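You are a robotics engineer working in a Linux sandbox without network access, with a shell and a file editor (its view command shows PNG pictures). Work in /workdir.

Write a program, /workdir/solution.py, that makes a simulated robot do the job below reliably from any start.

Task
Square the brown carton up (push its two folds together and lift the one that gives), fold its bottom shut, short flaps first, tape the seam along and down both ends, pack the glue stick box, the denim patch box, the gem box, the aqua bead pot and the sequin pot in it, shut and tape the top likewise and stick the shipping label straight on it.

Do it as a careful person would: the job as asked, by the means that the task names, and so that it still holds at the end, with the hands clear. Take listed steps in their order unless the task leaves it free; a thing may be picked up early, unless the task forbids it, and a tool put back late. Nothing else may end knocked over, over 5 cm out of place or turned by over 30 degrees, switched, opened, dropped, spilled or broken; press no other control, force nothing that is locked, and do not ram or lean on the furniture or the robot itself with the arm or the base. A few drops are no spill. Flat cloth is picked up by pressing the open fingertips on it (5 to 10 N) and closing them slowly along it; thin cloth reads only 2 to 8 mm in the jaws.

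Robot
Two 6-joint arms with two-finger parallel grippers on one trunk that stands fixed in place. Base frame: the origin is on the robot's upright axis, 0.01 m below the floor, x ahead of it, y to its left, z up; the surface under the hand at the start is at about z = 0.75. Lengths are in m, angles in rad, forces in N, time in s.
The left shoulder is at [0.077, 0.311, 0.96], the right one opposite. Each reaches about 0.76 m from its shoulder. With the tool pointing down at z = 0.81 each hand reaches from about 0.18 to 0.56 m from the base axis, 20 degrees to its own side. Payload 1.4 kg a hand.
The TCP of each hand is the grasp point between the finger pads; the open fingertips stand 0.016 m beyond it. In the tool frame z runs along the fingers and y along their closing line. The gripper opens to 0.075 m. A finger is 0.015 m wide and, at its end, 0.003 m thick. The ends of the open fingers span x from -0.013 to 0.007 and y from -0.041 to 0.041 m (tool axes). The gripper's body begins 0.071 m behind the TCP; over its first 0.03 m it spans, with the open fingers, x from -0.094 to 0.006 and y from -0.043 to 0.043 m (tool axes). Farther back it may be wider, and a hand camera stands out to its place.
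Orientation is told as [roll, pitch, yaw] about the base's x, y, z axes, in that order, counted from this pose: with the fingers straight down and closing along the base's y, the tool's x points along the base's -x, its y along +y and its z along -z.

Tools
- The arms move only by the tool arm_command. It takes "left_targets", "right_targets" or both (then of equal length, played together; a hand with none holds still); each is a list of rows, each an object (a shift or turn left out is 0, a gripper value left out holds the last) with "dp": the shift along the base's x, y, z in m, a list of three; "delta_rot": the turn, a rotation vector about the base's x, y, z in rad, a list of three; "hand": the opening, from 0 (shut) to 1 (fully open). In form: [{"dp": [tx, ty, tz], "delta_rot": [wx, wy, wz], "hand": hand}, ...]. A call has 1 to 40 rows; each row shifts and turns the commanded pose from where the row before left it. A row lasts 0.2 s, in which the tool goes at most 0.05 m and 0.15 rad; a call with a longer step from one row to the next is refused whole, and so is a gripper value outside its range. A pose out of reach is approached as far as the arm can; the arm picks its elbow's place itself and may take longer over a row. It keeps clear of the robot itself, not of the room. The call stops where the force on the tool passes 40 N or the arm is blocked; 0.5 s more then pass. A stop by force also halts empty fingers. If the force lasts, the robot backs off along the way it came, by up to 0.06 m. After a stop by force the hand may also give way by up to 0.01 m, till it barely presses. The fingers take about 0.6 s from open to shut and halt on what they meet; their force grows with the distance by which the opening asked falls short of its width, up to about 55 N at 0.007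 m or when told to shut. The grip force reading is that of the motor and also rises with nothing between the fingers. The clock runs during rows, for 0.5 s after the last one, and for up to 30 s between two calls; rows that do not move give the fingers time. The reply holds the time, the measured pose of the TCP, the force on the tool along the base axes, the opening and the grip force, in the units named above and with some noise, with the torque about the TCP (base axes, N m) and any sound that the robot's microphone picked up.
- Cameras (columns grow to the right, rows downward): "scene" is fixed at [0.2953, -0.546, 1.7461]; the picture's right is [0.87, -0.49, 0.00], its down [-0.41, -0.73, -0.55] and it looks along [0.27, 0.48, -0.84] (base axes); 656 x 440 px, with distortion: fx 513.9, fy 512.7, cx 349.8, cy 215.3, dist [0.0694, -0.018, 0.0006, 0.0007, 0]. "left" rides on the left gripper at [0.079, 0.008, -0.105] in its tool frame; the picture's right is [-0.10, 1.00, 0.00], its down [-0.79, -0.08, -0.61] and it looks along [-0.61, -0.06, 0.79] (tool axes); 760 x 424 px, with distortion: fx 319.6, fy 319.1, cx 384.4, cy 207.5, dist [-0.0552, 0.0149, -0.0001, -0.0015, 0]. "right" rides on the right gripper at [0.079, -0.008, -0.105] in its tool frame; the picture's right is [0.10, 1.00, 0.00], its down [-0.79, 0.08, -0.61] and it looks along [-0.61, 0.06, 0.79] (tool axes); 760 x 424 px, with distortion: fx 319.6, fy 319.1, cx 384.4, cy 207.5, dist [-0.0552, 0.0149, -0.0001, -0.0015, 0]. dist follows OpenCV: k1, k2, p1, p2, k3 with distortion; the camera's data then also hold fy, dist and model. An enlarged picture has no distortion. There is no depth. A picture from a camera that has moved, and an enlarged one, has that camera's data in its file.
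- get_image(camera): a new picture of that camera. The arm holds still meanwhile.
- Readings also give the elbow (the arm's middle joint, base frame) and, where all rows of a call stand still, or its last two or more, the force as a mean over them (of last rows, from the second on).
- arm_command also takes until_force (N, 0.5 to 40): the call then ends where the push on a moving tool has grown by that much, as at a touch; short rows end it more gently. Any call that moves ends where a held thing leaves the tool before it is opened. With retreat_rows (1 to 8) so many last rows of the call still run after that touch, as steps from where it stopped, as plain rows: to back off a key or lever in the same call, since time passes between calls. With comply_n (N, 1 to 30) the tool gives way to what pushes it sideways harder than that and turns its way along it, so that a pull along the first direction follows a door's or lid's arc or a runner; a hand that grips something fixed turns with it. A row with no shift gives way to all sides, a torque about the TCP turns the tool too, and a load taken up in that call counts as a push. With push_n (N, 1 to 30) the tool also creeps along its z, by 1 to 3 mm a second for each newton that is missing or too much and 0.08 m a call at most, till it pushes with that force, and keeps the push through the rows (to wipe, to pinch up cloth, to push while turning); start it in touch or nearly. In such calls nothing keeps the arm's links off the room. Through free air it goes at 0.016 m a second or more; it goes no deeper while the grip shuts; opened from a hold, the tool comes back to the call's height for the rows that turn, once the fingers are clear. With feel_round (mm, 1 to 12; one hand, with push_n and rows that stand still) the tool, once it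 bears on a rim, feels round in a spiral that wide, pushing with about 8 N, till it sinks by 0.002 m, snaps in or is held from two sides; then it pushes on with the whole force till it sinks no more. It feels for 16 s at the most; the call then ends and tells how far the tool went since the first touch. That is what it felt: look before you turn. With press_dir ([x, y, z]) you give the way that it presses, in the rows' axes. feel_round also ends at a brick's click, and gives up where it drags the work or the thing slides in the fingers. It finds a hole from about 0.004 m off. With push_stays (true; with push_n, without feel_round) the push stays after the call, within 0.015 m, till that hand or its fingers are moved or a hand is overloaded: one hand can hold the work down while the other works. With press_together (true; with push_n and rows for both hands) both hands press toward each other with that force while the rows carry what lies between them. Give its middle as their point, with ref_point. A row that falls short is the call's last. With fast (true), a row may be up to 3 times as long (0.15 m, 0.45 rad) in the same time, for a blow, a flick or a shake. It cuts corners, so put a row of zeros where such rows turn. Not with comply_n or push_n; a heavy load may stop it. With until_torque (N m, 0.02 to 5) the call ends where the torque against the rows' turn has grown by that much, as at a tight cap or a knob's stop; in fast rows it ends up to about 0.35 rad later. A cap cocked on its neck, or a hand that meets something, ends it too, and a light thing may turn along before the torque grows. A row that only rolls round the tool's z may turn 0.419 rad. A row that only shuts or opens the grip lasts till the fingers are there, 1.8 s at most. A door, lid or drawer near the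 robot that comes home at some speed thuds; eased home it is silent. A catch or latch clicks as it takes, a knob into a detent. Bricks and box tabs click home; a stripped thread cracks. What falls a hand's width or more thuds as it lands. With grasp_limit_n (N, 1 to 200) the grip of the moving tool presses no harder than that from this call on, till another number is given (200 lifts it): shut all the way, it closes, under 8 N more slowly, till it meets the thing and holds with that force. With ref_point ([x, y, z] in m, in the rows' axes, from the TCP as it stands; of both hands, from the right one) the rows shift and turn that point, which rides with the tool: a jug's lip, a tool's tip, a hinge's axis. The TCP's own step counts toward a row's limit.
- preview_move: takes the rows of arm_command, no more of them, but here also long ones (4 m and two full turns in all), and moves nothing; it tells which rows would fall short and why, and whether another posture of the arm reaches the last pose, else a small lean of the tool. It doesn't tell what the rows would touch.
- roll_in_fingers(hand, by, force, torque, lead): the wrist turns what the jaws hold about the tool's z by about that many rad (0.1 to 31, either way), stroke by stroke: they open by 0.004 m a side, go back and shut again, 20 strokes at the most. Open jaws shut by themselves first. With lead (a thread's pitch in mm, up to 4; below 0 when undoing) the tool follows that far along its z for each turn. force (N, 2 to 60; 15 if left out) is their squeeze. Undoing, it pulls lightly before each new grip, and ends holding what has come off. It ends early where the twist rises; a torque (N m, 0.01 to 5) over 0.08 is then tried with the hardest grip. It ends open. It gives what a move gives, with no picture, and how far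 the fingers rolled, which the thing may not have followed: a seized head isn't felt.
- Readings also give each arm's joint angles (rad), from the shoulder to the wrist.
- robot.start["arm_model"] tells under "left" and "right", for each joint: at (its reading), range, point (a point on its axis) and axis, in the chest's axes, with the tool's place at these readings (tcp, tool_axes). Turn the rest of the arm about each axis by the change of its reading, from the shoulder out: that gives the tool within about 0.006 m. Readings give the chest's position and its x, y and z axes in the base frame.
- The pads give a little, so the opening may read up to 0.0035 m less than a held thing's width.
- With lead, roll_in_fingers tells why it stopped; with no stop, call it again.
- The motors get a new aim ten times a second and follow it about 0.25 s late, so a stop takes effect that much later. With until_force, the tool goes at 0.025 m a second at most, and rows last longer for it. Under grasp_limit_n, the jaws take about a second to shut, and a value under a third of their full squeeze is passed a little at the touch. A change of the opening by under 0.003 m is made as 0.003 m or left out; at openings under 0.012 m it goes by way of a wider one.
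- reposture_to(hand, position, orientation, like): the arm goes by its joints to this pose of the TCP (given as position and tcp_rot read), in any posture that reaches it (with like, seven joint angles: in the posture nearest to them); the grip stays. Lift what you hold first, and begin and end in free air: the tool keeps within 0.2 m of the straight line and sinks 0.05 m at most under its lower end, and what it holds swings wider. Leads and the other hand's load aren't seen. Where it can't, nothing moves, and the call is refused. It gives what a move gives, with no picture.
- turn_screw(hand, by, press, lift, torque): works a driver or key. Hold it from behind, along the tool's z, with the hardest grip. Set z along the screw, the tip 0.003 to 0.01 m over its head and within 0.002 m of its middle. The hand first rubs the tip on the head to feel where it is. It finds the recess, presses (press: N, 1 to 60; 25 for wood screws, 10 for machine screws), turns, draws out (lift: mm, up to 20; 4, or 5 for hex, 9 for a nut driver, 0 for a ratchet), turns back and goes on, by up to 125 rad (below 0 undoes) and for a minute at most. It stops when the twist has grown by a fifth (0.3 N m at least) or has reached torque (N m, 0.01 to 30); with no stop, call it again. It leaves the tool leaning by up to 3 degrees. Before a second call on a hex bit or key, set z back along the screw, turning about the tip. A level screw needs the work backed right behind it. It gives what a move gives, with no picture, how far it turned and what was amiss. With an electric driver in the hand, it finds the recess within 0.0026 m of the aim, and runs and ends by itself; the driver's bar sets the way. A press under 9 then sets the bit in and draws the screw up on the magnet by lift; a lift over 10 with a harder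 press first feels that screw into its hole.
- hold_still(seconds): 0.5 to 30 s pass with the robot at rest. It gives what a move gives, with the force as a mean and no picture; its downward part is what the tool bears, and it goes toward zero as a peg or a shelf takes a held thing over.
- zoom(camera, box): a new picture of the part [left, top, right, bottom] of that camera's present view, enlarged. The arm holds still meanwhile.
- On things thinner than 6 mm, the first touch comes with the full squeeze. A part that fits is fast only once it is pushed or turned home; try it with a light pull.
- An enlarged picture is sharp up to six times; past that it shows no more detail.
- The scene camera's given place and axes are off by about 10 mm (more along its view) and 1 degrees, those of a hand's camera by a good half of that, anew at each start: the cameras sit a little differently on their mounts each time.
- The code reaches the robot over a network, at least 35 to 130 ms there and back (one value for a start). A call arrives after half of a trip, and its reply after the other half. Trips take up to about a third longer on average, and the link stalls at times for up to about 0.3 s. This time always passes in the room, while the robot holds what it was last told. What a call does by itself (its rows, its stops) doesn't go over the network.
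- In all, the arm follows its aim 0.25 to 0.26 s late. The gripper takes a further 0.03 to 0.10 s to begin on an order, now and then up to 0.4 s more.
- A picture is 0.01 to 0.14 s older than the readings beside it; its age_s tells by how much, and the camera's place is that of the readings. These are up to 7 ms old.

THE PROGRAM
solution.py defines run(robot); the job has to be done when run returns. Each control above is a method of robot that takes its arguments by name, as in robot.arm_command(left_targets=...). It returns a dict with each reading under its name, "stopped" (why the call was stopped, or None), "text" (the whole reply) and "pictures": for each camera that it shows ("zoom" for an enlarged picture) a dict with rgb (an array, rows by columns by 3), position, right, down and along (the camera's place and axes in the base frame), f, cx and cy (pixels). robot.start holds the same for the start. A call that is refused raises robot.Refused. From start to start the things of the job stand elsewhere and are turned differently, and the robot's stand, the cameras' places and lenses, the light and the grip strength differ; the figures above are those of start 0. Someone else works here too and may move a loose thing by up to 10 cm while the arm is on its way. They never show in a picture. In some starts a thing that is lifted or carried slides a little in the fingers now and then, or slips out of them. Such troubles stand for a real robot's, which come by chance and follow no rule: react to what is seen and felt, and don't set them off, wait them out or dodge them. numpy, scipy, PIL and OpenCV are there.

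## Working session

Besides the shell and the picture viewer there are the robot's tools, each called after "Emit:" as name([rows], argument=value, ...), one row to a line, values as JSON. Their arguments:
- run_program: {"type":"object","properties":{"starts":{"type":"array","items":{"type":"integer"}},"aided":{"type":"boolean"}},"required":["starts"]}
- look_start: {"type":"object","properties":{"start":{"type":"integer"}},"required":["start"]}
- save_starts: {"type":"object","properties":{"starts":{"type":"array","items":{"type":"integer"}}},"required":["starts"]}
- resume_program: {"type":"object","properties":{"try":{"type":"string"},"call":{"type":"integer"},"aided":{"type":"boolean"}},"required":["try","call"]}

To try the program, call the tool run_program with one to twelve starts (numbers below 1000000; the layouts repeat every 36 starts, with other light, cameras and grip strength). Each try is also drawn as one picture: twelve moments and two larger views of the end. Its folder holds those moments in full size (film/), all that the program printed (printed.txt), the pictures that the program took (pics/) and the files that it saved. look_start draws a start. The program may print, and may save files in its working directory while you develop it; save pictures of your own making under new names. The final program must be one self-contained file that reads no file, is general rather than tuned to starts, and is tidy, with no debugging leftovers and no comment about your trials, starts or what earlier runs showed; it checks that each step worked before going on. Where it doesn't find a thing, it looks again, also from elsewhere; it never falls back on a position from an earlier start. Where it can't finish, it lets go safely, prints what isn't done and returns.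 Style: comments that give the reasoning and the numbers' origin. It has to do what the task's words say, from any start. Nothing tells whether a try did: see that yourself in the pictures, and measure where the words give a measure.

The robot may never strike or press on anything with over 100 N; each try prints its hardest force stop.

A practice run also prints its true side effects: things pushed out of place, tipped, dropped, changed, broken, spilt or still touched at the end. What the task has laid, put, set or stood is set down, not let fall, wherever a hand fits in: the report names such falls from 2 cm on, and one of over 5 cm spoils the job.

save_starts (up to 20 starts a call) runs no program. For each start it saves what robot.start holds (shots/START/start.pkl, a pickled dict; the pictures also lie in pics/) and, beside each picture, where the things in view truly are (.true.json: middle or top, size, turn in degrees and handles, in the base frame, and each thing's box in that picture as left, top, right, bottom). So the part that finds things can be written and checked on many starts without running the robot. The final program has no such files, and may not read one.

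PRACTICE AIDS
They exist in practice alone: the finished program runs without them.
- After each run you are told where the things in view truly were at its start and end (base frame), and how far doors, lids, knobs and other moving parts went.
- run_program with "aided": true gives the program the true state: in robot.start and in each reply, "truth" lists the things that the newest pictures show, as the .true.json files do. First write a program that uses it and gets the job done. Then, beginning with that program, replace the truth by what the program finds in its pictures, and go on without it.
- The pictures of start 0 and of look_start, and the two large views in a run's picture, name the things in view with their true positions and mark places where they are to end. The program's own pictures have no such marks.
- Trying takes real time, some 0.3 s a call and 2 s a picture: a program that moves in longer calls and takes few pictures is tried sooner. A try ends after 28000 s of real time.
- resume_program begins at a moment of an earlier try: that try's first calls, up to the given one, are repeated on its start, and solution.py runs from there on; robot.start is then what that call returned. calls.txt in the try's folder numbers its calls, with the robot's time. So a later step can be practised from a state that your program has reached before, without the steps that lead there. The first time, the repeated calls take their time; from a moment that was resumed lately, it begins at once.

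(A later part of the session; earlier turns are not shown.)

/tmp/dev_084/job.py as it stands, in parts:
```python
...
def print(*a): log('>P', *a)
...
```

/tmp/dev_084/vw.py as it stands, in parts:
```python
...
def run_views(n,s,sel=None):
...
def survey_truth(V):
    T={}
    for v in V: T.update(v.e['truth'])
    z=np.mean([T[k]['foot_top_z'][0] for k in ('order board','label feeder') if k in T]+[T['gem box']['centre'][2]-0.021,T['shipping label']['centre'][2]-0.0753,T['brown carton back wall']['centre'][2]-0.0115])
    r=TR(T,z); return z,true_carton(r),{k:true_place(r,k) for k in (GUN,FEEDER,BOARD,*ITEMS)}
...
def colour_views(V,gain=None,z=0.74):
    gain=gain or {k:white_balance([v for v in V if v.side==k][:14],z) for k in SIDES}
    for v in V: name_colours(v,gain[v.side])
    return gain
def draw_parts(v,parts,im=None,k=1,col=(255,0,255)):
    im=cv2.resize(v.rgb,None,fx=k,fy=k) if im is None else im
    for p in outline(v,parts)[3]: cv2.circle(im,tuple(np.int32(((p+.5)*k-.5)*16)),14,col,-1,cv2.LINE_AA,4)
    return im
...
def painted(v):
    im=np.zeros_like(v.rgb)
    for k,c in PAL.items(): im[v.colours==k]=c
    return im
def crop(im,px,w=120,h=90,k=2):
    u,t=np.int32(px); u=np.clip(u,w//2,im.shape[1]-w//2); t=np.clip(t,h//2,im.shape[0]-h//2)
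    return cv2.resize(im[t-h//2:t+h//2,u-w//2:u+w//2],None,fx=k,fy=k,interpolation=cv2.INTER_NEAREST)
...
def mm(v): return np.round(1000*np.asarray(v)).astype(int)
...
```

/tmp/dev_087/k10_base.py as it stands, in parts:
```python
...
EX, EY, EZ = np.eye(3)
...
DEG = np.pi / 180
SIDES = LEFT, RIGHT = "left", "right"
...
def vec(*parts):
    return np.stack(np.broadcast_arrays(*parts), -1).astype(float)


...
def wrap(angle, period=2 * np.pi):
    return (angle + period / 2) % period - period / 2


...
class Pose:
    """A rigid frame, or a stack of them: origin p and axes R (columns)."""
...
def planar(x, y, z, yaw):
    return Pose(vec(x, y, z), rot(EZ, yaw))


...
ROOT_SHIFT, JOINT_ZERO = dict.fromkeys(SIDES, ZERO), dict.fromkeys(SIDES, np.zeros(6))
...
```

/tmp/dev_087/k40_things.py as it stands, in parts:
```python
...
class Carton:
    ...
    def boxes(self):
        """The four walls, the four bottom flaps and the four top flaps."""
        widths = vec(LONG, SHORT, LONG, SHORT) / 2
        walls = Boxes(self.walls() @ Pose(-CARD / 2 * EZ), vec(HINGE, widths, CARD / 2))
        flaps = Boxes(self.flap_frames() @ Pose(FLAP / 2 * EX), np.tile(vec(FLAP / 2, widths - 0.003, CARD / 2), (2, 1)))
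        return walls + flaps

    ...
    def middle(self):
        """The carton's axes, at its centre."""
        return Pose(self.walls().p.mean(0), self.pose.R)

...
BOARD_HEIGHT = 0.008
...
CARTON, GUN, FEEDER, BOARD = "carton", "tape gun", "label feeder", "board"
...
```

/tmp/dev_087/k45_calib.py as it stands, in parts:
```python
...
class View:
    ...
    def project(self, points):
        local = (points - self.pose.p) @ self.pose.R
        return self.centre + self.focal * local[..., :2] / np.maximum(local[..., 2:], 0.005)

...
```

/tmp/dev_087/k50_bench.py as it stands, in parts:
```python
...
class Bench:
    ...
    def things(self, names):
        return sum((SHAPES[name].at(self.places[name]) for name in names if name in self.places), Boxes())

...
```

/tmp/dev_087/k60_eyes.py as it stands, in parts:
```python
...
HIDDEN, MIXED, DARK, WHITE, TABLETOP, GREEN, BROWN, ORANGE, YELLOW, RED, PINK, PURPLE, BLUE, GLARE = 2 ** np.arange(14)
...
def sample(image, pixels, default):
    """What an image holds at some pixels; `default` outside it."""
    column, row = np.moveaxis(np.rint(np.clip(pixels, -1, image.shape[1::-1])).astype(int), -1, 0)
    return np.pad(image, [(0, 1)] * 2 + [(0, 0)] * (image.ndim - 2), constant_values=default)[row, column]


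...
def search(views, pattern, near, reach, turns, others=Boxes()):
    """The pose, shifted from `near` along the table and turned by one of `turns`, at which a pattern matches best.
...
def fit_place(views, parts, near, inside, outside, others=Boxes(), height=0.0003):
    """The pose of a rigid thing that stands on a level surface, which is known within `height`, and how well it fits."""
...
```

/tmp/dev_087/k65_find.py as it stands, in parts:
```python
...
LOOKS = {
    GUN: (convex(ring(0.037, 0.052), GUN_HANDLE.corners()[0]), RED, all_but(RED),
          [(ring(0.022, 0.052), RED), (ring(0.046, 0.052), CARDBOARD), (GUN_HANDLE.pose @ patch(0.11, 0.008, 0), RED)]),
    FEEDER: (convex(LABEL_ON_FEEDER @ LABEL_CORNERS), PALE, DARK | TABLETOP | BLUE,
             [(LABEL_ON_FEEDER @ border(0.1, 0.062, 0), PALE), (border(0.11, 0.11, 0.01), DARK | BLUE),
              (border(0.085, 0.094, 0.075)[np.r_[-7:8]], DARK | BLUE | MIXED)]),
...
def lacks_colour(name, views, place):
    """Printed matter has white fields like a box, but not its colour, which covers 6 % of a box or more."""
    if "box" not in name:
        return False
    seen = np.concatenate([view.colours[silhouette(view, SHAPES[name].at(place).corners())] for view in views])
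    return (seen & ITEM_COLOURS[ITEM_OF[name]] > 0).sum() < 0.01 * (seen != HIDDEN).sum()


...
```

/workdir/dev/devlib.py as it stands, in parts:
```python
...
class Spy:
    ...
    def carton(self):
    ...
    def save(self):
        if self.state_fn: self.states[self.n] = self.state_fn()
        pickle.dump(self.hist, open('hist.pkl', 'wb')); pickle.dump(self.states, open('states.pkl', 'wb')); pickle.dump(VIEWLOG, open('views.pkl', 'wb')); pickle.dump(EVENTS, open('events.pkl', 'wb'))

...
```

```bash
cd /workdir && cat runs/088_start3037/log.txt | cut -c1-200 | head -60; ls dev/*.py; grep -ln "adjust_bundle\|survey" dev/*.py dev/*/*.py 2>/dev/null; nproc
```

```text
> STEP 0 #0 t=0
#1 arm_ t=2.0 | L[0.272 0.459 1.019] e[ 2 -1 -1] r[0 0 0] F[ 2 -2 -2] w75.0 C[0.418, 0.033, 0.732] y-94 t0 W=2.0
#2 arm_ t=5.9 | R[ 0.267 -0.458  1.018] e[-3  2 -2] r[1 1 0] F[ 6 -3  3] w75.0
#3 arm_ t=7.1 | L[0.273 0.46  1.019] e[ 3  0 -1] r[0 0 0] F[ 2 -1 -3] w0.0
#4 arm_ t=8.9 | L[0.307 0.499 1.078] e[ 1  1 -1] r[0 0 0] F[ 2 -2 -4] w0.0
#5 arm_ t=10.1 | R[ 0.265 -0.457  1.017] e[-5  3 -3] r[1 1 0] F[ 6 -2  4] w0.0
#6 arm_ t=12.1 | R[ 0.306 -0.499  1.078] e[ 0 -1 -1] r[0 0 0] F[ 2  2 -4] w0.0 C[0.418, 0.033, 0.732] y-94 t0
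#7 hold t=13.2 | L[0.308 0.5   1.08 ] e[2 2 1] r[1 0 0] F[ 2 -1 -2] w0.0 | R[ 0.307 -0.5    1.078] e[ 0 -1  0] r[0 0 0] F[ 2  1 -4] w0.0
#10 arm_ t=15.4 | L[0.318 0.512 1.076] e[ 2 -1 -4] r[-1  0  0] F[-6 -2 -6] w0.0
#11 arm_ t=17.4 | R[ 0.315 -0.513  1.076] e[-1  1 -3] r[1 0 0] F[-7  3 -6] w0.0
#12 hold t=18.5 | L[0.318 0.513 1.076] e[ 2 -1 -3] r[0 0 0] F[-5 -1 -5] w0.0 | R[ 0.315 -0.513  1.076] e[-2  1 -4] r[0 1 0] F[-7  2 -7] w0.0
#15 arm_ t=22.0 | L[0.322 0.128 1.088] e[-1  0 -2] r[1 1 0] F[-4  4 -5] w0.0 C[0.418, 0.033, 0.732] y-94 t0 W=2.0
#16 arm_ t=25.3 | R[ 0.323 -0.127  1.086] e[ 0  1 -5] r[-1  1  0] F[-1 -2 -4] w0.0
#17 hold t=26.4 | L[0.321 0.128 1.088] e[-2  0 -2] r[1 1 0] F[-3  4 -5] w0.0 | R[ 0.322 -0.126  1.085] e[ 0  2 -5] r[0 1 0] F[-3 -3 -6] w0.0
#18 get_ left I[0.374, 0.036, 0.819] y-94 W=2.0
#20 arm_ t=28.2 | L[0.441 0.142 1.095] e[-3  0 -5] r[0 1 1] F[-10   0  -8] w0.0
#21 arm_ t=29.8 | R[ 0.443 -0.141  1.097] e[-1  1 -3] r[0 1 0] F[-10  -3 -10] w0.0
#22 hold t=30.9 | L[0.44  0.142 1.095] e[-3  0 -5] r[0 1 1] F[-9  2 -8] w0.0 | R[ 0.442 -0.142  1.097] e[-1  0 -4] r[0 1 0] F[-11  -2 -10] w0.0
#25 arm_ t=33.9 | L[0.398 0.118 1.114] e[-3  0 -5] r[1 1 0] F[ 9 -2  7] w0.0
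#26 arm_ t=36.7 | R[ 0.394 -0.121  1.111] e[-8 -4 -8] r[-1  2  1] F[9 2 7] w0.0
#27 hold t=37.8 | L[0.398 0.117 1.114] e[-3  0 -5] r[0 1 0] F[ 9 -2  7] w0.0 | R[ 0.394 -0.121  1.111] e[-7 -4 -8] r[-1  2  0] F[9 3 8] w0.0
#30 arm_ t=39.5 | L[0.305 0.114 1.055] e[ 1  1 -3] r[1 0 0] F[ 7 -1  5] w0.0
#31 arm_ t=41.2 | R[ 0.303 -0.113  1.054] e[-1  0 -4] r[-1  0  0] F[7 2 5] w0.0
#32 hold t=42.2 | L[0.306 0.113 1.056] e[ 2  0 -2] r[0 0 0] F[ 6 -1  4] w0.0 | R[ 0.304 -0.112  1.055] e[-1  1 -3] r[0 0 0] F[7 2 5] w0.0
#33 get_ left C[0.418, 0.033, 0.732] y-94 t0 W=2.0
#35 arm_ t=45.0 | L[0.299 0.111 1.114] e[-1  1 -6] r[1 0 0] F[ 0 -1  4] w0.0
#36 arm_ t=47.7 | R[ 0.303 -0.11   1.114] e[ 3  0 -5] r[-1 -1  0] F[0 2 4] w0.0
#37 hold t=48.8 | L[0.299 0.11  1.115] e[-1  0 -4] r[ 0 -1  0] F[ 0 -1  4] w0.0 | R[ 0.303 -0.11   1.116] e[ 3  0 -4] r[-1 -1  0] F[0 2 4] w0.0
#40 arm_ t=51.4 | L[0.249 0.24  0.988] e[-1  0 -6] r[ 0  1 -1] F[ 2  3 -2] w0.0
#41 arm_ t=53.9 | R[ 0.251 -0.24   0.991] e[ 1  1 -3] r[0 1 1] F[ 3 -6 -1] w0.0
#42 hold t=55.0 | L[0.249 0.241 0.989] e[-1  0 -5] r[ 0  0 -1] F[ 2  5 -2] w0.0 | R[ 0.25  -0.24   0.991] e[ 1  1 -3] r[0 0 1] F[ 2 -5 -1] w0.0
#43 get_ left I[0.374, 0.036, 0.819] y-94 W=2.0
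#45 arm_ t=59.8 | R[ 0.269 -0.457  1.017] e[-1  3 -3] r[1 0 0] F[ 0 -2 -4] w0.0
#46 arm_ t=66.2 | L[0.353 0.367 0.95 ] e[-1 -1 -3] r[0 0 0] F[2 7 0] w0.0
#47 arm_ t=69.2 | R[ 0.353 -0.368  0.947] e[-2 -1 -6] r[ 0  1 -1] F[ 5 -5  1] w0.0
#48 hold t=70.3 | L[0.354 0.367 0.95 ] e[-1  0 -3] r[0 0 0] F[2 6 1] w0.0 | R[ 0.354 -0.369  0.949] e[-1 -1 -4] r[0 0 0] F[ 4 -4  1] w0.0
#51 arm_ t=73.7 | R[ 0.272 -0.46   1.016] e[ 2  0 -4] r[0 0 0] F[-6  3 -6] w0.0
#52 arm_ t=76.9 | L[0.409 0.488 1.008] e[ 0 -2 -2] r[-1  0  0] F[-1  2 -8] w0.0
#53 arm_ t=80.0 | R[ 0.408 -0.489  1.007] e[-1  0 -3] r[0 1 0] F[ 5 -6  1] w0.0
#54 hold t=81.0 | L[0.408 0.49  1.008] e[-1  0 -2] r[0 0 0] F[ 0  2 -5] w0.0 | R[ 0.408 -0.488  1.008] e[-1  1 -2] r[0 0 0] F[ 5 -5  1] w0.0
#57 arm_ t=84.6 | L[0.345 0.117 0.948] e[-1  1  5] r[-1 -1 -1] F[-1  6 -2] w0.0
#58 arm_ t=87.8 | R[ 0.346 -0.117  0.94 ] e[ 0  0 -4] r[-1  1  1] F[7 3 0] w0.0
#59 hold t=88.9 | L[0.345 0.118 0.948] e[-1  2  5] r[-1 -1  0] F[-1  6 -2] w0.0 | R[ 0.346 -0.117  0.94 ] e[ 0 -1 -3] r[0 0 0] F[6 4 0] w0.0
#62 arm_ t=92.9 | L[0.431 0.225 0.943] e[-1  0 -3] r[0 0 0] F[ 0 -3  5] w0.0
#63 arm_ t=96.5 | R[ 0.431 -0.225  0.944] e[-1  0 -2] r[0 0 0] F[-2  2  6] w0.0
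#64 hold t=97.6 | L[0.431 0.225 0.945] e[ 0  0 -1] r[0 0 0] F[-1 -3  5] w0.0 | R[ 0.431 -0.225  0.945] e[ 0  0 -1] r[0 0 0] F[-1  3  6] w0.0
#65 get_ left C[0.418, 0.033, 0.732] y-94 t0 W=2.0
#67 arm_ t=100.4 | L[0.331 0.257 1.072] e[ 1 -1 -3] r[-1  0  0] F[ 2  2 -5] w0.0
#68 arm_ t=103.0 | R[ 0.328 -0.255  1.072] e[-2  3 -3] r[1 0 0] F[ 2 -2 -5] w0.0
#69 hold t=104.1 | L[0.329 0.259 1.072] e[-1  0 -3] r[0 1 0] F[ 2  2 -4] w0.0 | R[ 0.327 -0.257  1.072] e[-3  2 -3] r[1 0 0] F[ 2 -2 -5] w0.0
#70 get_ left I[0.374, 0.036, 0.819] y-94 W=2.0
#72 arm_ t=108.9 | L[0.336 0.407 1.079] e[-6  0 -4] r[0 2 0] F[-6  0 -5] w0.0
#73 arm_ t=113.5 | R[ 0.34  -0.406  1.081] e[-2  0 -3] r[0 1 0] F[-6 -1 -7] w0.0
#74 hold t=114.6 | L[0.336 0.406 1.079] e[-6 -1 -5] r[0 2 0] F[-5  0 -5] w0.0 | R[ 0.34  -0.406  1.08 ] e[-1  1 -3] r[0 1 0] F[-6  0 -7] w0.0
#77 arm_ t=142.9 | L[0.347 0.429 1.074] e[ 0  0 -2] r[0 0 1] F[-6 -4 -6] w0.0
#78 arm_ t=145.7 | R[ 0.362 -0.429  1.073] e[ 0  0 -3] r[0 0 0] F[-6  4 -6] w0.0
#79 hold t=146.8 | L[0.347 0.428 1.074] e[ 0 -1 -2] r[0 0 0] F[-6 -3 -6] w0.0 | R[ 0.363 -0.428  1.072] e[ 1  1 -3] r[0 0 1] F[-5  4 -6] w0.0
#80 get_ left C[0.418, 0.033, 0.732] y-94 t0 W=2.0
#82 arm_ t=150.3 | L[0.251 0.059 1.088] e[-2  4 -4] r[1 1 0] F[-2  5 -6] w0.0
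#83 arm_ t=153.5 | R[ 0.264 -0.052  1.083] e[-2  3 -8] r[-2  1  1] F[ 0 -3 -5] w0.0
dev/a.py
dev/build.py
dev/devlib.py
dev/drop.py
dev/dry.py
dev/e1.py
dev/ed.py
dev/ends.py
dev/ev.py
dev/farend.py
dev/farend2.py
dev/feas.py
dev/final.py
dev/final_074.py
dev/final_081.py
dev/final_082.py
dev/final_083.py
dev/final_084.py
dev/final_087.py
dev/final_safe.py
dev/job.py
dev/k10_base.py
dev/k20_arms.py
dev/k30_plan.py
dev/k40_things.py
dev/k45_calib.py
dev/k50_bench.py
dev/k60_eyes.py
dev/k65_find.py
dev/k70_carton.py
dev/k75_flaps.py
dev/k80_tape.py
dev/k85_pack.py
dev/k90_label.py
dev/k95_main.py
dev/lastlooks.py
dev/lid.py
dev/mont.py
dev/names.py
dev/off.py
dev/rolls.py
dev/set.py
dev/sim.py
dev/stands.py
dev/stubs.py
dev/t_inside.py
dev/tapes.py
dev/trk.py
dev/util.py
dev/vw.py
dev/final_074.py
dev/final_081.py
dev/final_082.py
dev/final_083.py
dev/final_084.py
dev/final_087.py
dev/final_safe.py
dev/k45_calib.py
dev/k50_bench.py
dev/k65_find.py
dev/k95_main.py
dev/off.py
dev/vw.py
dev/old/c1.py
dev/old/c3.py
dev/old/c4.py
dev/old/k45_calib.py
dev/old/k5_bench.py
2
```

```bash
cd /workdir && grep -v "^#" runs/088_start3037/log.txt | cut -c1-200 | head -60; cat dev/off.py dev/vw.py | cut -c1-260
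```

```text
> STEP 0 #0 t=0
>P While finding the things: the gem box and the glue stick box can't be seen.
> GAVE UP 0
real time 247
exec(open('/workdir/dev/util.py').read())
class FakeArms:
    aim=dict(REST); width={s:0.0 for s in SIDES}
def bench0(table=0.74):
    b=object.__new__(Bench); b.arms=FakeArms(); b.table=table; b.places={}; b.clutter=Boxes(); b.load={s:NO_BALLS for s in SIDES}; b.last_ways={}; b.long_flaps_handled=np.zeros(2,bool); return b
def put(b,x,y,R,flaps=np.zeros((2,4))):
    c=Carton(Pose(),np.pi/2,flaps); c=c.changed(Pose((x,y,0),R)@c.middle.inv())
    b.carton=c.changed(c.pose.shifted((b.table-c.boxes().corners()[...,2].min())*EZ)); return b.carton
def standR(yaw,up): return rot(EZ,yaw*DEG)@rot(EY,np.pi/2 if up==BOTTOM else -np.pi/2)
def known(s):
    K={}
    for f in glob.glob(f'/workdir/shots/{s%36}/pics/*.true.json'):
        d=json.load(open(f))
        for t in (d if isinstance(d,list) else d.get('things',d)): K[t['name']]=t
    return K
def layout(s):
    """bench with the survey's result (0..11) or built from the truth"""
    b=bench0(); f=f'/workdir/dev/cal/bench{s}.pkl'
    if os.path.exists(f): vars(b).update(unplain(pickle.load(open(f,'rb')))); return b
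    global KNOWN; KNOWN=K=known(s); z=K['shipping label']['centre'][2]-0.075; r=TR(K,z); b.table=z
    b.places={n:true_place(r,n) for n in SHAPES if n in K or n in(FEEDER,BOARD) or (n==GUN and 'red tape gun' in K)}
    b.carton=Carton(true_flat(r)@Pose((0,-0.12,CARD))); b.edge=planar(b.carton.boxes().corners()[...,0].min()-0.02,0,z,0)
    return b
exec(open('/workdir/dev/off.py').read())
import time
_src=open('/workdir/dev/devlib.py').read()
exec(_src[_src.index('def true_flat'):_src.index('OFFSETS =')]); exec(_src[_src.index('def plain'):_src.index('class DevBench')])
log=print
class TR:
    def __init__(s,truth,table): s.truth=truth; s.seen=set(truth); s.table=table
def bench_at(n,s,call=None):
    S=pickle.load(open(rundir(n,s)+'/states.pkl','rb')); b=bench0(); vars(b).update(unplain(S[max(k for k in S if call is None or k<=call)])); return b
def run_views(n,s,sel=None):
    d=rundir(n,s); L=pickle.load(open(d+'/views.pkl','rb')); H=hist(n,s); b=bench_at(n,s)
    shots=[h for h in H if h['call'] in('get_image','zoom')]
    fs=sorted(glob.glob(d+'/pics/*.png'),key=lambda f:int(os.path.basename(f).split('_')[0]))[-len(shots):]
    F={h['n']:(f,h) for h,f in zip(shots,fs)}; V=[]
    off=H[-1]['offset']; ROOT_SHIFT.update(H[-1].get('root',{}))
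    if int(n)==59:
        E,b.features=pickle.load(open(f'/workdir/dev/cal/cal{s}.pkl','rb')); off={}
        for k,x in zip(SIDES,E): off[k],b.mount_errors[k],ROOT_SHIFT[k]=x[:6],nudge(x[6:12]),x[12:]
    run_views.bench=b
    for e in L:
        if sel and not sel(e): continue
        f,h=F[e['n']]; k=e['side']
        v=View(loadpic(f),k,{m:q+off[m]-h['offset'][m] for m,q in((k,e['q']),(OTHER[k],e['other']))},e['opening'],b.mounts[k]@b.mount_errors[k]); v.e=e; v.file=f; V.append(v)
    return V
def survey_truth(V):
    T={}
    for v in V: T.update(v.e['truth'])
    z=np.mean([T[k]['foot_top_z'][0] for k in ('order board','label feeder') if k in T]+[T['gem box']['centre'][2]-0.021,T['shipping label']['centre'][2]-0.0753,T['brown carton back wall']['centre'][2]-0.0115])
    r=TR(T,z); return z,true_carton(r),{k:true_place(r,k) for k in (GUN,FEEDER,BOARD,*ITEMS)}
def draw(v,boxes,col=(255,0,255),im=None,k=1):
    im=v.rgb.copy() if im is None else im
    for c in v.project(boxes.corners()):
        for i in range(8):
            for j in (1,2,4):
                if not i&j and np.abs(c[[i,i|j]]).max()<5000: cv2.line(im,*[tuple(np.int32(((c[m]+.5)*k-.5)*16)) for m in (i,i|j)],col,1,cv2.LINE_AA,4)
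    return im
def ortho(V,frame,x,y,res,pick='median'):
    P=frame@vec(np.arange(*x,res)[::-1,None],np.arange(*y,res)[None,::-1],0); out=[]
    for v in V:
        px=v.project(P).astype(np.float32); im=cv2.remap(v.rgb,px,None,cv2.INTER_LINEAR).astype(np.float32)
        u,w=px[...,0],px[...,1]; ok=(u>1)&(u<758)&(w>1)&(w<400)&(w<165+1.5*np.abs(u-385))&(unit(v.pose.p-P)@frame.R[:,2]>0.6); im[~ok]=np.nan; out.append(im)
    import warnings; warnings.simplefilter('ignore')
    return np.nan_to_num(np.nanmedian(out,0)).astype(np.uint8)
def colour_views(V,gain=None,z=0.74):
    gain=gain or {k:white_balance([v for v in V if v.side==k][:14],z) for k in SIDES}
    for v in V: name_colours(v,gain[v.side])
    return gain
def draw_parts(v,parts,im=None,k=1,col=(255,0,255)):
    im=cv2.resize(v.rgb,None,fx=k,fy=k) if im is None else im
    for p in outline(v,parts)[3]: cv2.circle(im,tuple(np.int32(((p+.5)*k-.5)*16)),14,col,-1,cv2.LINE_AA,4)
    return im
PAL={HIDDEN:(0,0,0),MIXED:(0,255,255),DARK:(70,70,70),WHITE:(255,255,255),TABLETOP:(120,170,140),GREEN:(0,200,0),BROWN:(160,110,60),ORANGE:(255,130,0),YELLOW:(255,255,0),RED:(255,0,0),PINK:(255,120,200),PURPLE:(140,0,200),BLUE:(0,60,255)}
def painted(v):
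    im=np.zeros_like(v.rgb)
    for k,c in PAL.items(): im[v.colours==k]=c
    return im
def crop(im,px,w=120,h=90,k=2):
    u,t=np.int32(px); u=np.clip(u,w//2,im.shape[1]-w//2); t=np.clip(t,h//2,im.shape[0]-h//2)
    return cv2.resize(im[t-h//2:t+h//2,u-w//2:u+w//2],None,fx=k,fy=k,interpolation=cv2.INTER_NEAREST)
def trace(n,s,a,z):
    "yields call number, true carton (in my frame), true-ish hand poses"
    H=hist(n,s); b=bench_at(n,s,a); c=b.carton.changed(b.carton.pose.shifted(-b.off))
    for h in H:
        if not a<=h['n']<=z or 'left_position' not in h: continue
        JOINT_ZERO.update(h['offset']); ROOT_SHIFT.update(h['root'])
        A=object.__new__(Arms); A.reply=h; A.sent={k:Pose(*v) for k,v in h['sent'].items()}
        T={t['name']:t for t in h.get('truth') or []}
        if sum(k.startswith('brown carton') for k in T)>=4: c=true_carton(TR(T,b.table),c)
        yield h,c.changed(c.pose.shifted(b.off)),{k:A.pose(k) for k in SIDES}
def mm(v): return np.round(1000*np.asarray(v)).astype(int)
class StillArms:
    def __init__(s,v): s.v=v
    def pose(s,k): return tool_pose(k,s.v.joints[k])
def events(n,s,kind):
    "yields event, bench at that time, its coloured views"
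    E=pickle.load(open(rundir(n,s)+'/events.pkl','rb')); L=pickle.load(open(rundir(n,s)+'/views.pkl','rb'))
    for e in E:
        if e['kind']!=kind: continue
        def load(e=e):
            ns={x['n'] for x in L[e['views'][0]:e['views'][1]]}; V=run_views(n,s,lambda x:x['n'] in ns)
            b=bench0(); vars(b).update(unplain(e['state'])); colour_views(V,b.gains); b.arms=StillArms(V[-1]); return b,V
        yield unplain({k:v for k,v in e.items() if k!='state'}),load
def planning(b):
    b.arms=FakeArms(); b.arms.push={k:ZERO for k in SIDES}; b.arms.berth=0; b.arms.point={k:TIP for k in SIDES}; b.arms.burden={k:(ZERO,ZERO) for k in SIDES}; return b
def state_at(n,s,call):
    "bench as at the last event up to that call"
    e=[e for e in pickle.load(open(rundir(n,s)+'/events.pkl','rb')) if e['n']<=call][-1]; b=planning(bench0()); vars(b).update(unplain(e['state']))
    if e['kind']=='carton': b.carton=unplain(e['got'])
    return b
def kin_at(n,s,c):
    "a bench for kinematic dry runs in the state of a try"
    H=hist(n,s); JOINT_ZERO.update(H[-1]['offset']); ROOT_SHIFT.update(H[-1]['root'])
    b=KinBench(); vars(b).update(vars(bench_at(n,s,c))); b.arms=KinArms(); return b
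```

```bash
cd /workdir && cat > dev/a.py <<'E'
exec(open('/workdir/dev/vw.py').read())
V=run_views(88,3037); b=run_views.bench; print(b.gains,b.table,{k:np.round(JOINT_ZERO[k]/DEG,1) for k in SIDES},ROOT_SHIFT)
colour_views(V,b.gains)
z,c,T=survey_truth(V); print('table',z)
for k,p in b.places.items(): print(k,mm(p.p-T[k].p),round(wrap(p.yaw-T[k].yaw,np.pi)/DEG))
print('carton',mm(b.carton.middle.p-c.middle.p))
for name in ('gem box','glue stick box','denim patch box'):
  for vs,lab in ((V[:28],'all'),(V[:28:2],'L'),(V[1:28:2],'R'),(V,'52')):
    parts,inside,outside,pattern=LOOKS[name]
    others=b.carton.boxes()+b.things(set(b.places)-{name,BOARD})
    p=search(vs,pattern,planar(*b.places[BOARD].p[:2],b.table+0.004,0),0.2,np.arange(-180,180,10)*DEG,others)
    q,qu=fit_place(vs,parts,Pose(vec(*p.p[:2],b.table+BOARD_HEIGHT),p.R),inside,outside,others)
    q2,qu2=fit_place(vs,parts,Pose(vec(*p.p[:2],b.table+BOARD_HEIGHT),p.R),inside,outside,others,0.01)
    print(name,lab,mm(p.p-T[name].p),mm(q.p-T[name].p),round(qu,2),lacks_colour(name,vs,q),mm(q2.p-T[name].p),round(qu2,2))
name='gem box'; parts,inside,outside,pattern=LOOKS[name]
q,qu=fit_place(V[:28],parts,Pose(vec(*T[name].p[:2],b.table+BOARD_HEIGHT),T[name].R),inside,outside)
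ims=[]
for v in V[:28]:
    px=v.project(q.p+0.02*EZ)
    if sample(v.colours,px,HIDDEN)==HIDDEN: continue
    ims.append(np.vstack([crop(draw_parts(v,q@parts,None,2),2*px,240,180,1),crop(painted(v),px)]))
from PIL import Image
n=len(ims); ims+= [0*ims[0]]*(-n%6)
Image.fromarray(np.vstack([np.hstack(ims[i:i+6]) for i in range(0,len(ims),6)])).save('dev/m.png')
E
python3 dev/a.py
```

```text
{'left': array([0.772, 0.717, 0.66 ]), 'right': array([0.962, 0.904, 0.866])} 0.7281564975321245 {'left': array([0., 0., 0., 0., 0., 0.]), 'right': array([0., 0., 0., 0., 0., 0.])} {'left': array([-0.007, -0.004,  0.   ]), 'right': array([ 0.007,  0.004, -0.   ])}
table 0.73084
tape gun [-9  1 -3] -1
label feeder [-12   3  -3] 0
board [-9  3 -3] -1
aqua bead pot [-9  5 -3] 25
sequin pot [-8  3 -3] -66
denim patch box [-9  4 -3] 0
carton [-10   3  -2]
gem box all [-7  5 -7] [-8  3 -3] 0.35 False [-8  1 -2] 0.35
gem box L [-7  5 -7] [-10   1  -3] 0.03 False [-8  2 -3] 0.03
gem box R [-7  0 -7] [-8  2 -3] 0.77 False [-8  0 -1] 0.72
gem box 52 [-7  5 -7] [-8  3 -3] 0.41 False [-8  5 -5] 0.39
glue stick box all [-8  2 -7] [-11  -3  -3] 0.35 False [-5  2 -8] 0.36
glue stick box L [-8  2 -7] [-9 -3 -3] 0.2 False [-9 -3 -5] 0.2
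glue stick box R [-8  2 -7] [-10   3  -3] 0.55 False [-5  7 -8] 0.56
glue stick box 52 [-8  2 -7] [-11   1  -3] 0.4 False [-6  7 -8] 0.41
denim patch box all [-9  1 -7] [-8  4 -3] 0.75 False [-8  4 -3] 0.73
denim patch box L [-9  1 -7] [-9  4 -3] 0.77 False [-12   4   2] 0.79
denim patch box R [-9 -4 -7] [-8  1 -3] 0.73 False [-7  5 -6] 0.84
denim patch box 52 [-9  1 -7] [-9  4 -3] 0.84 False [-9  4 -4] 0.86
```

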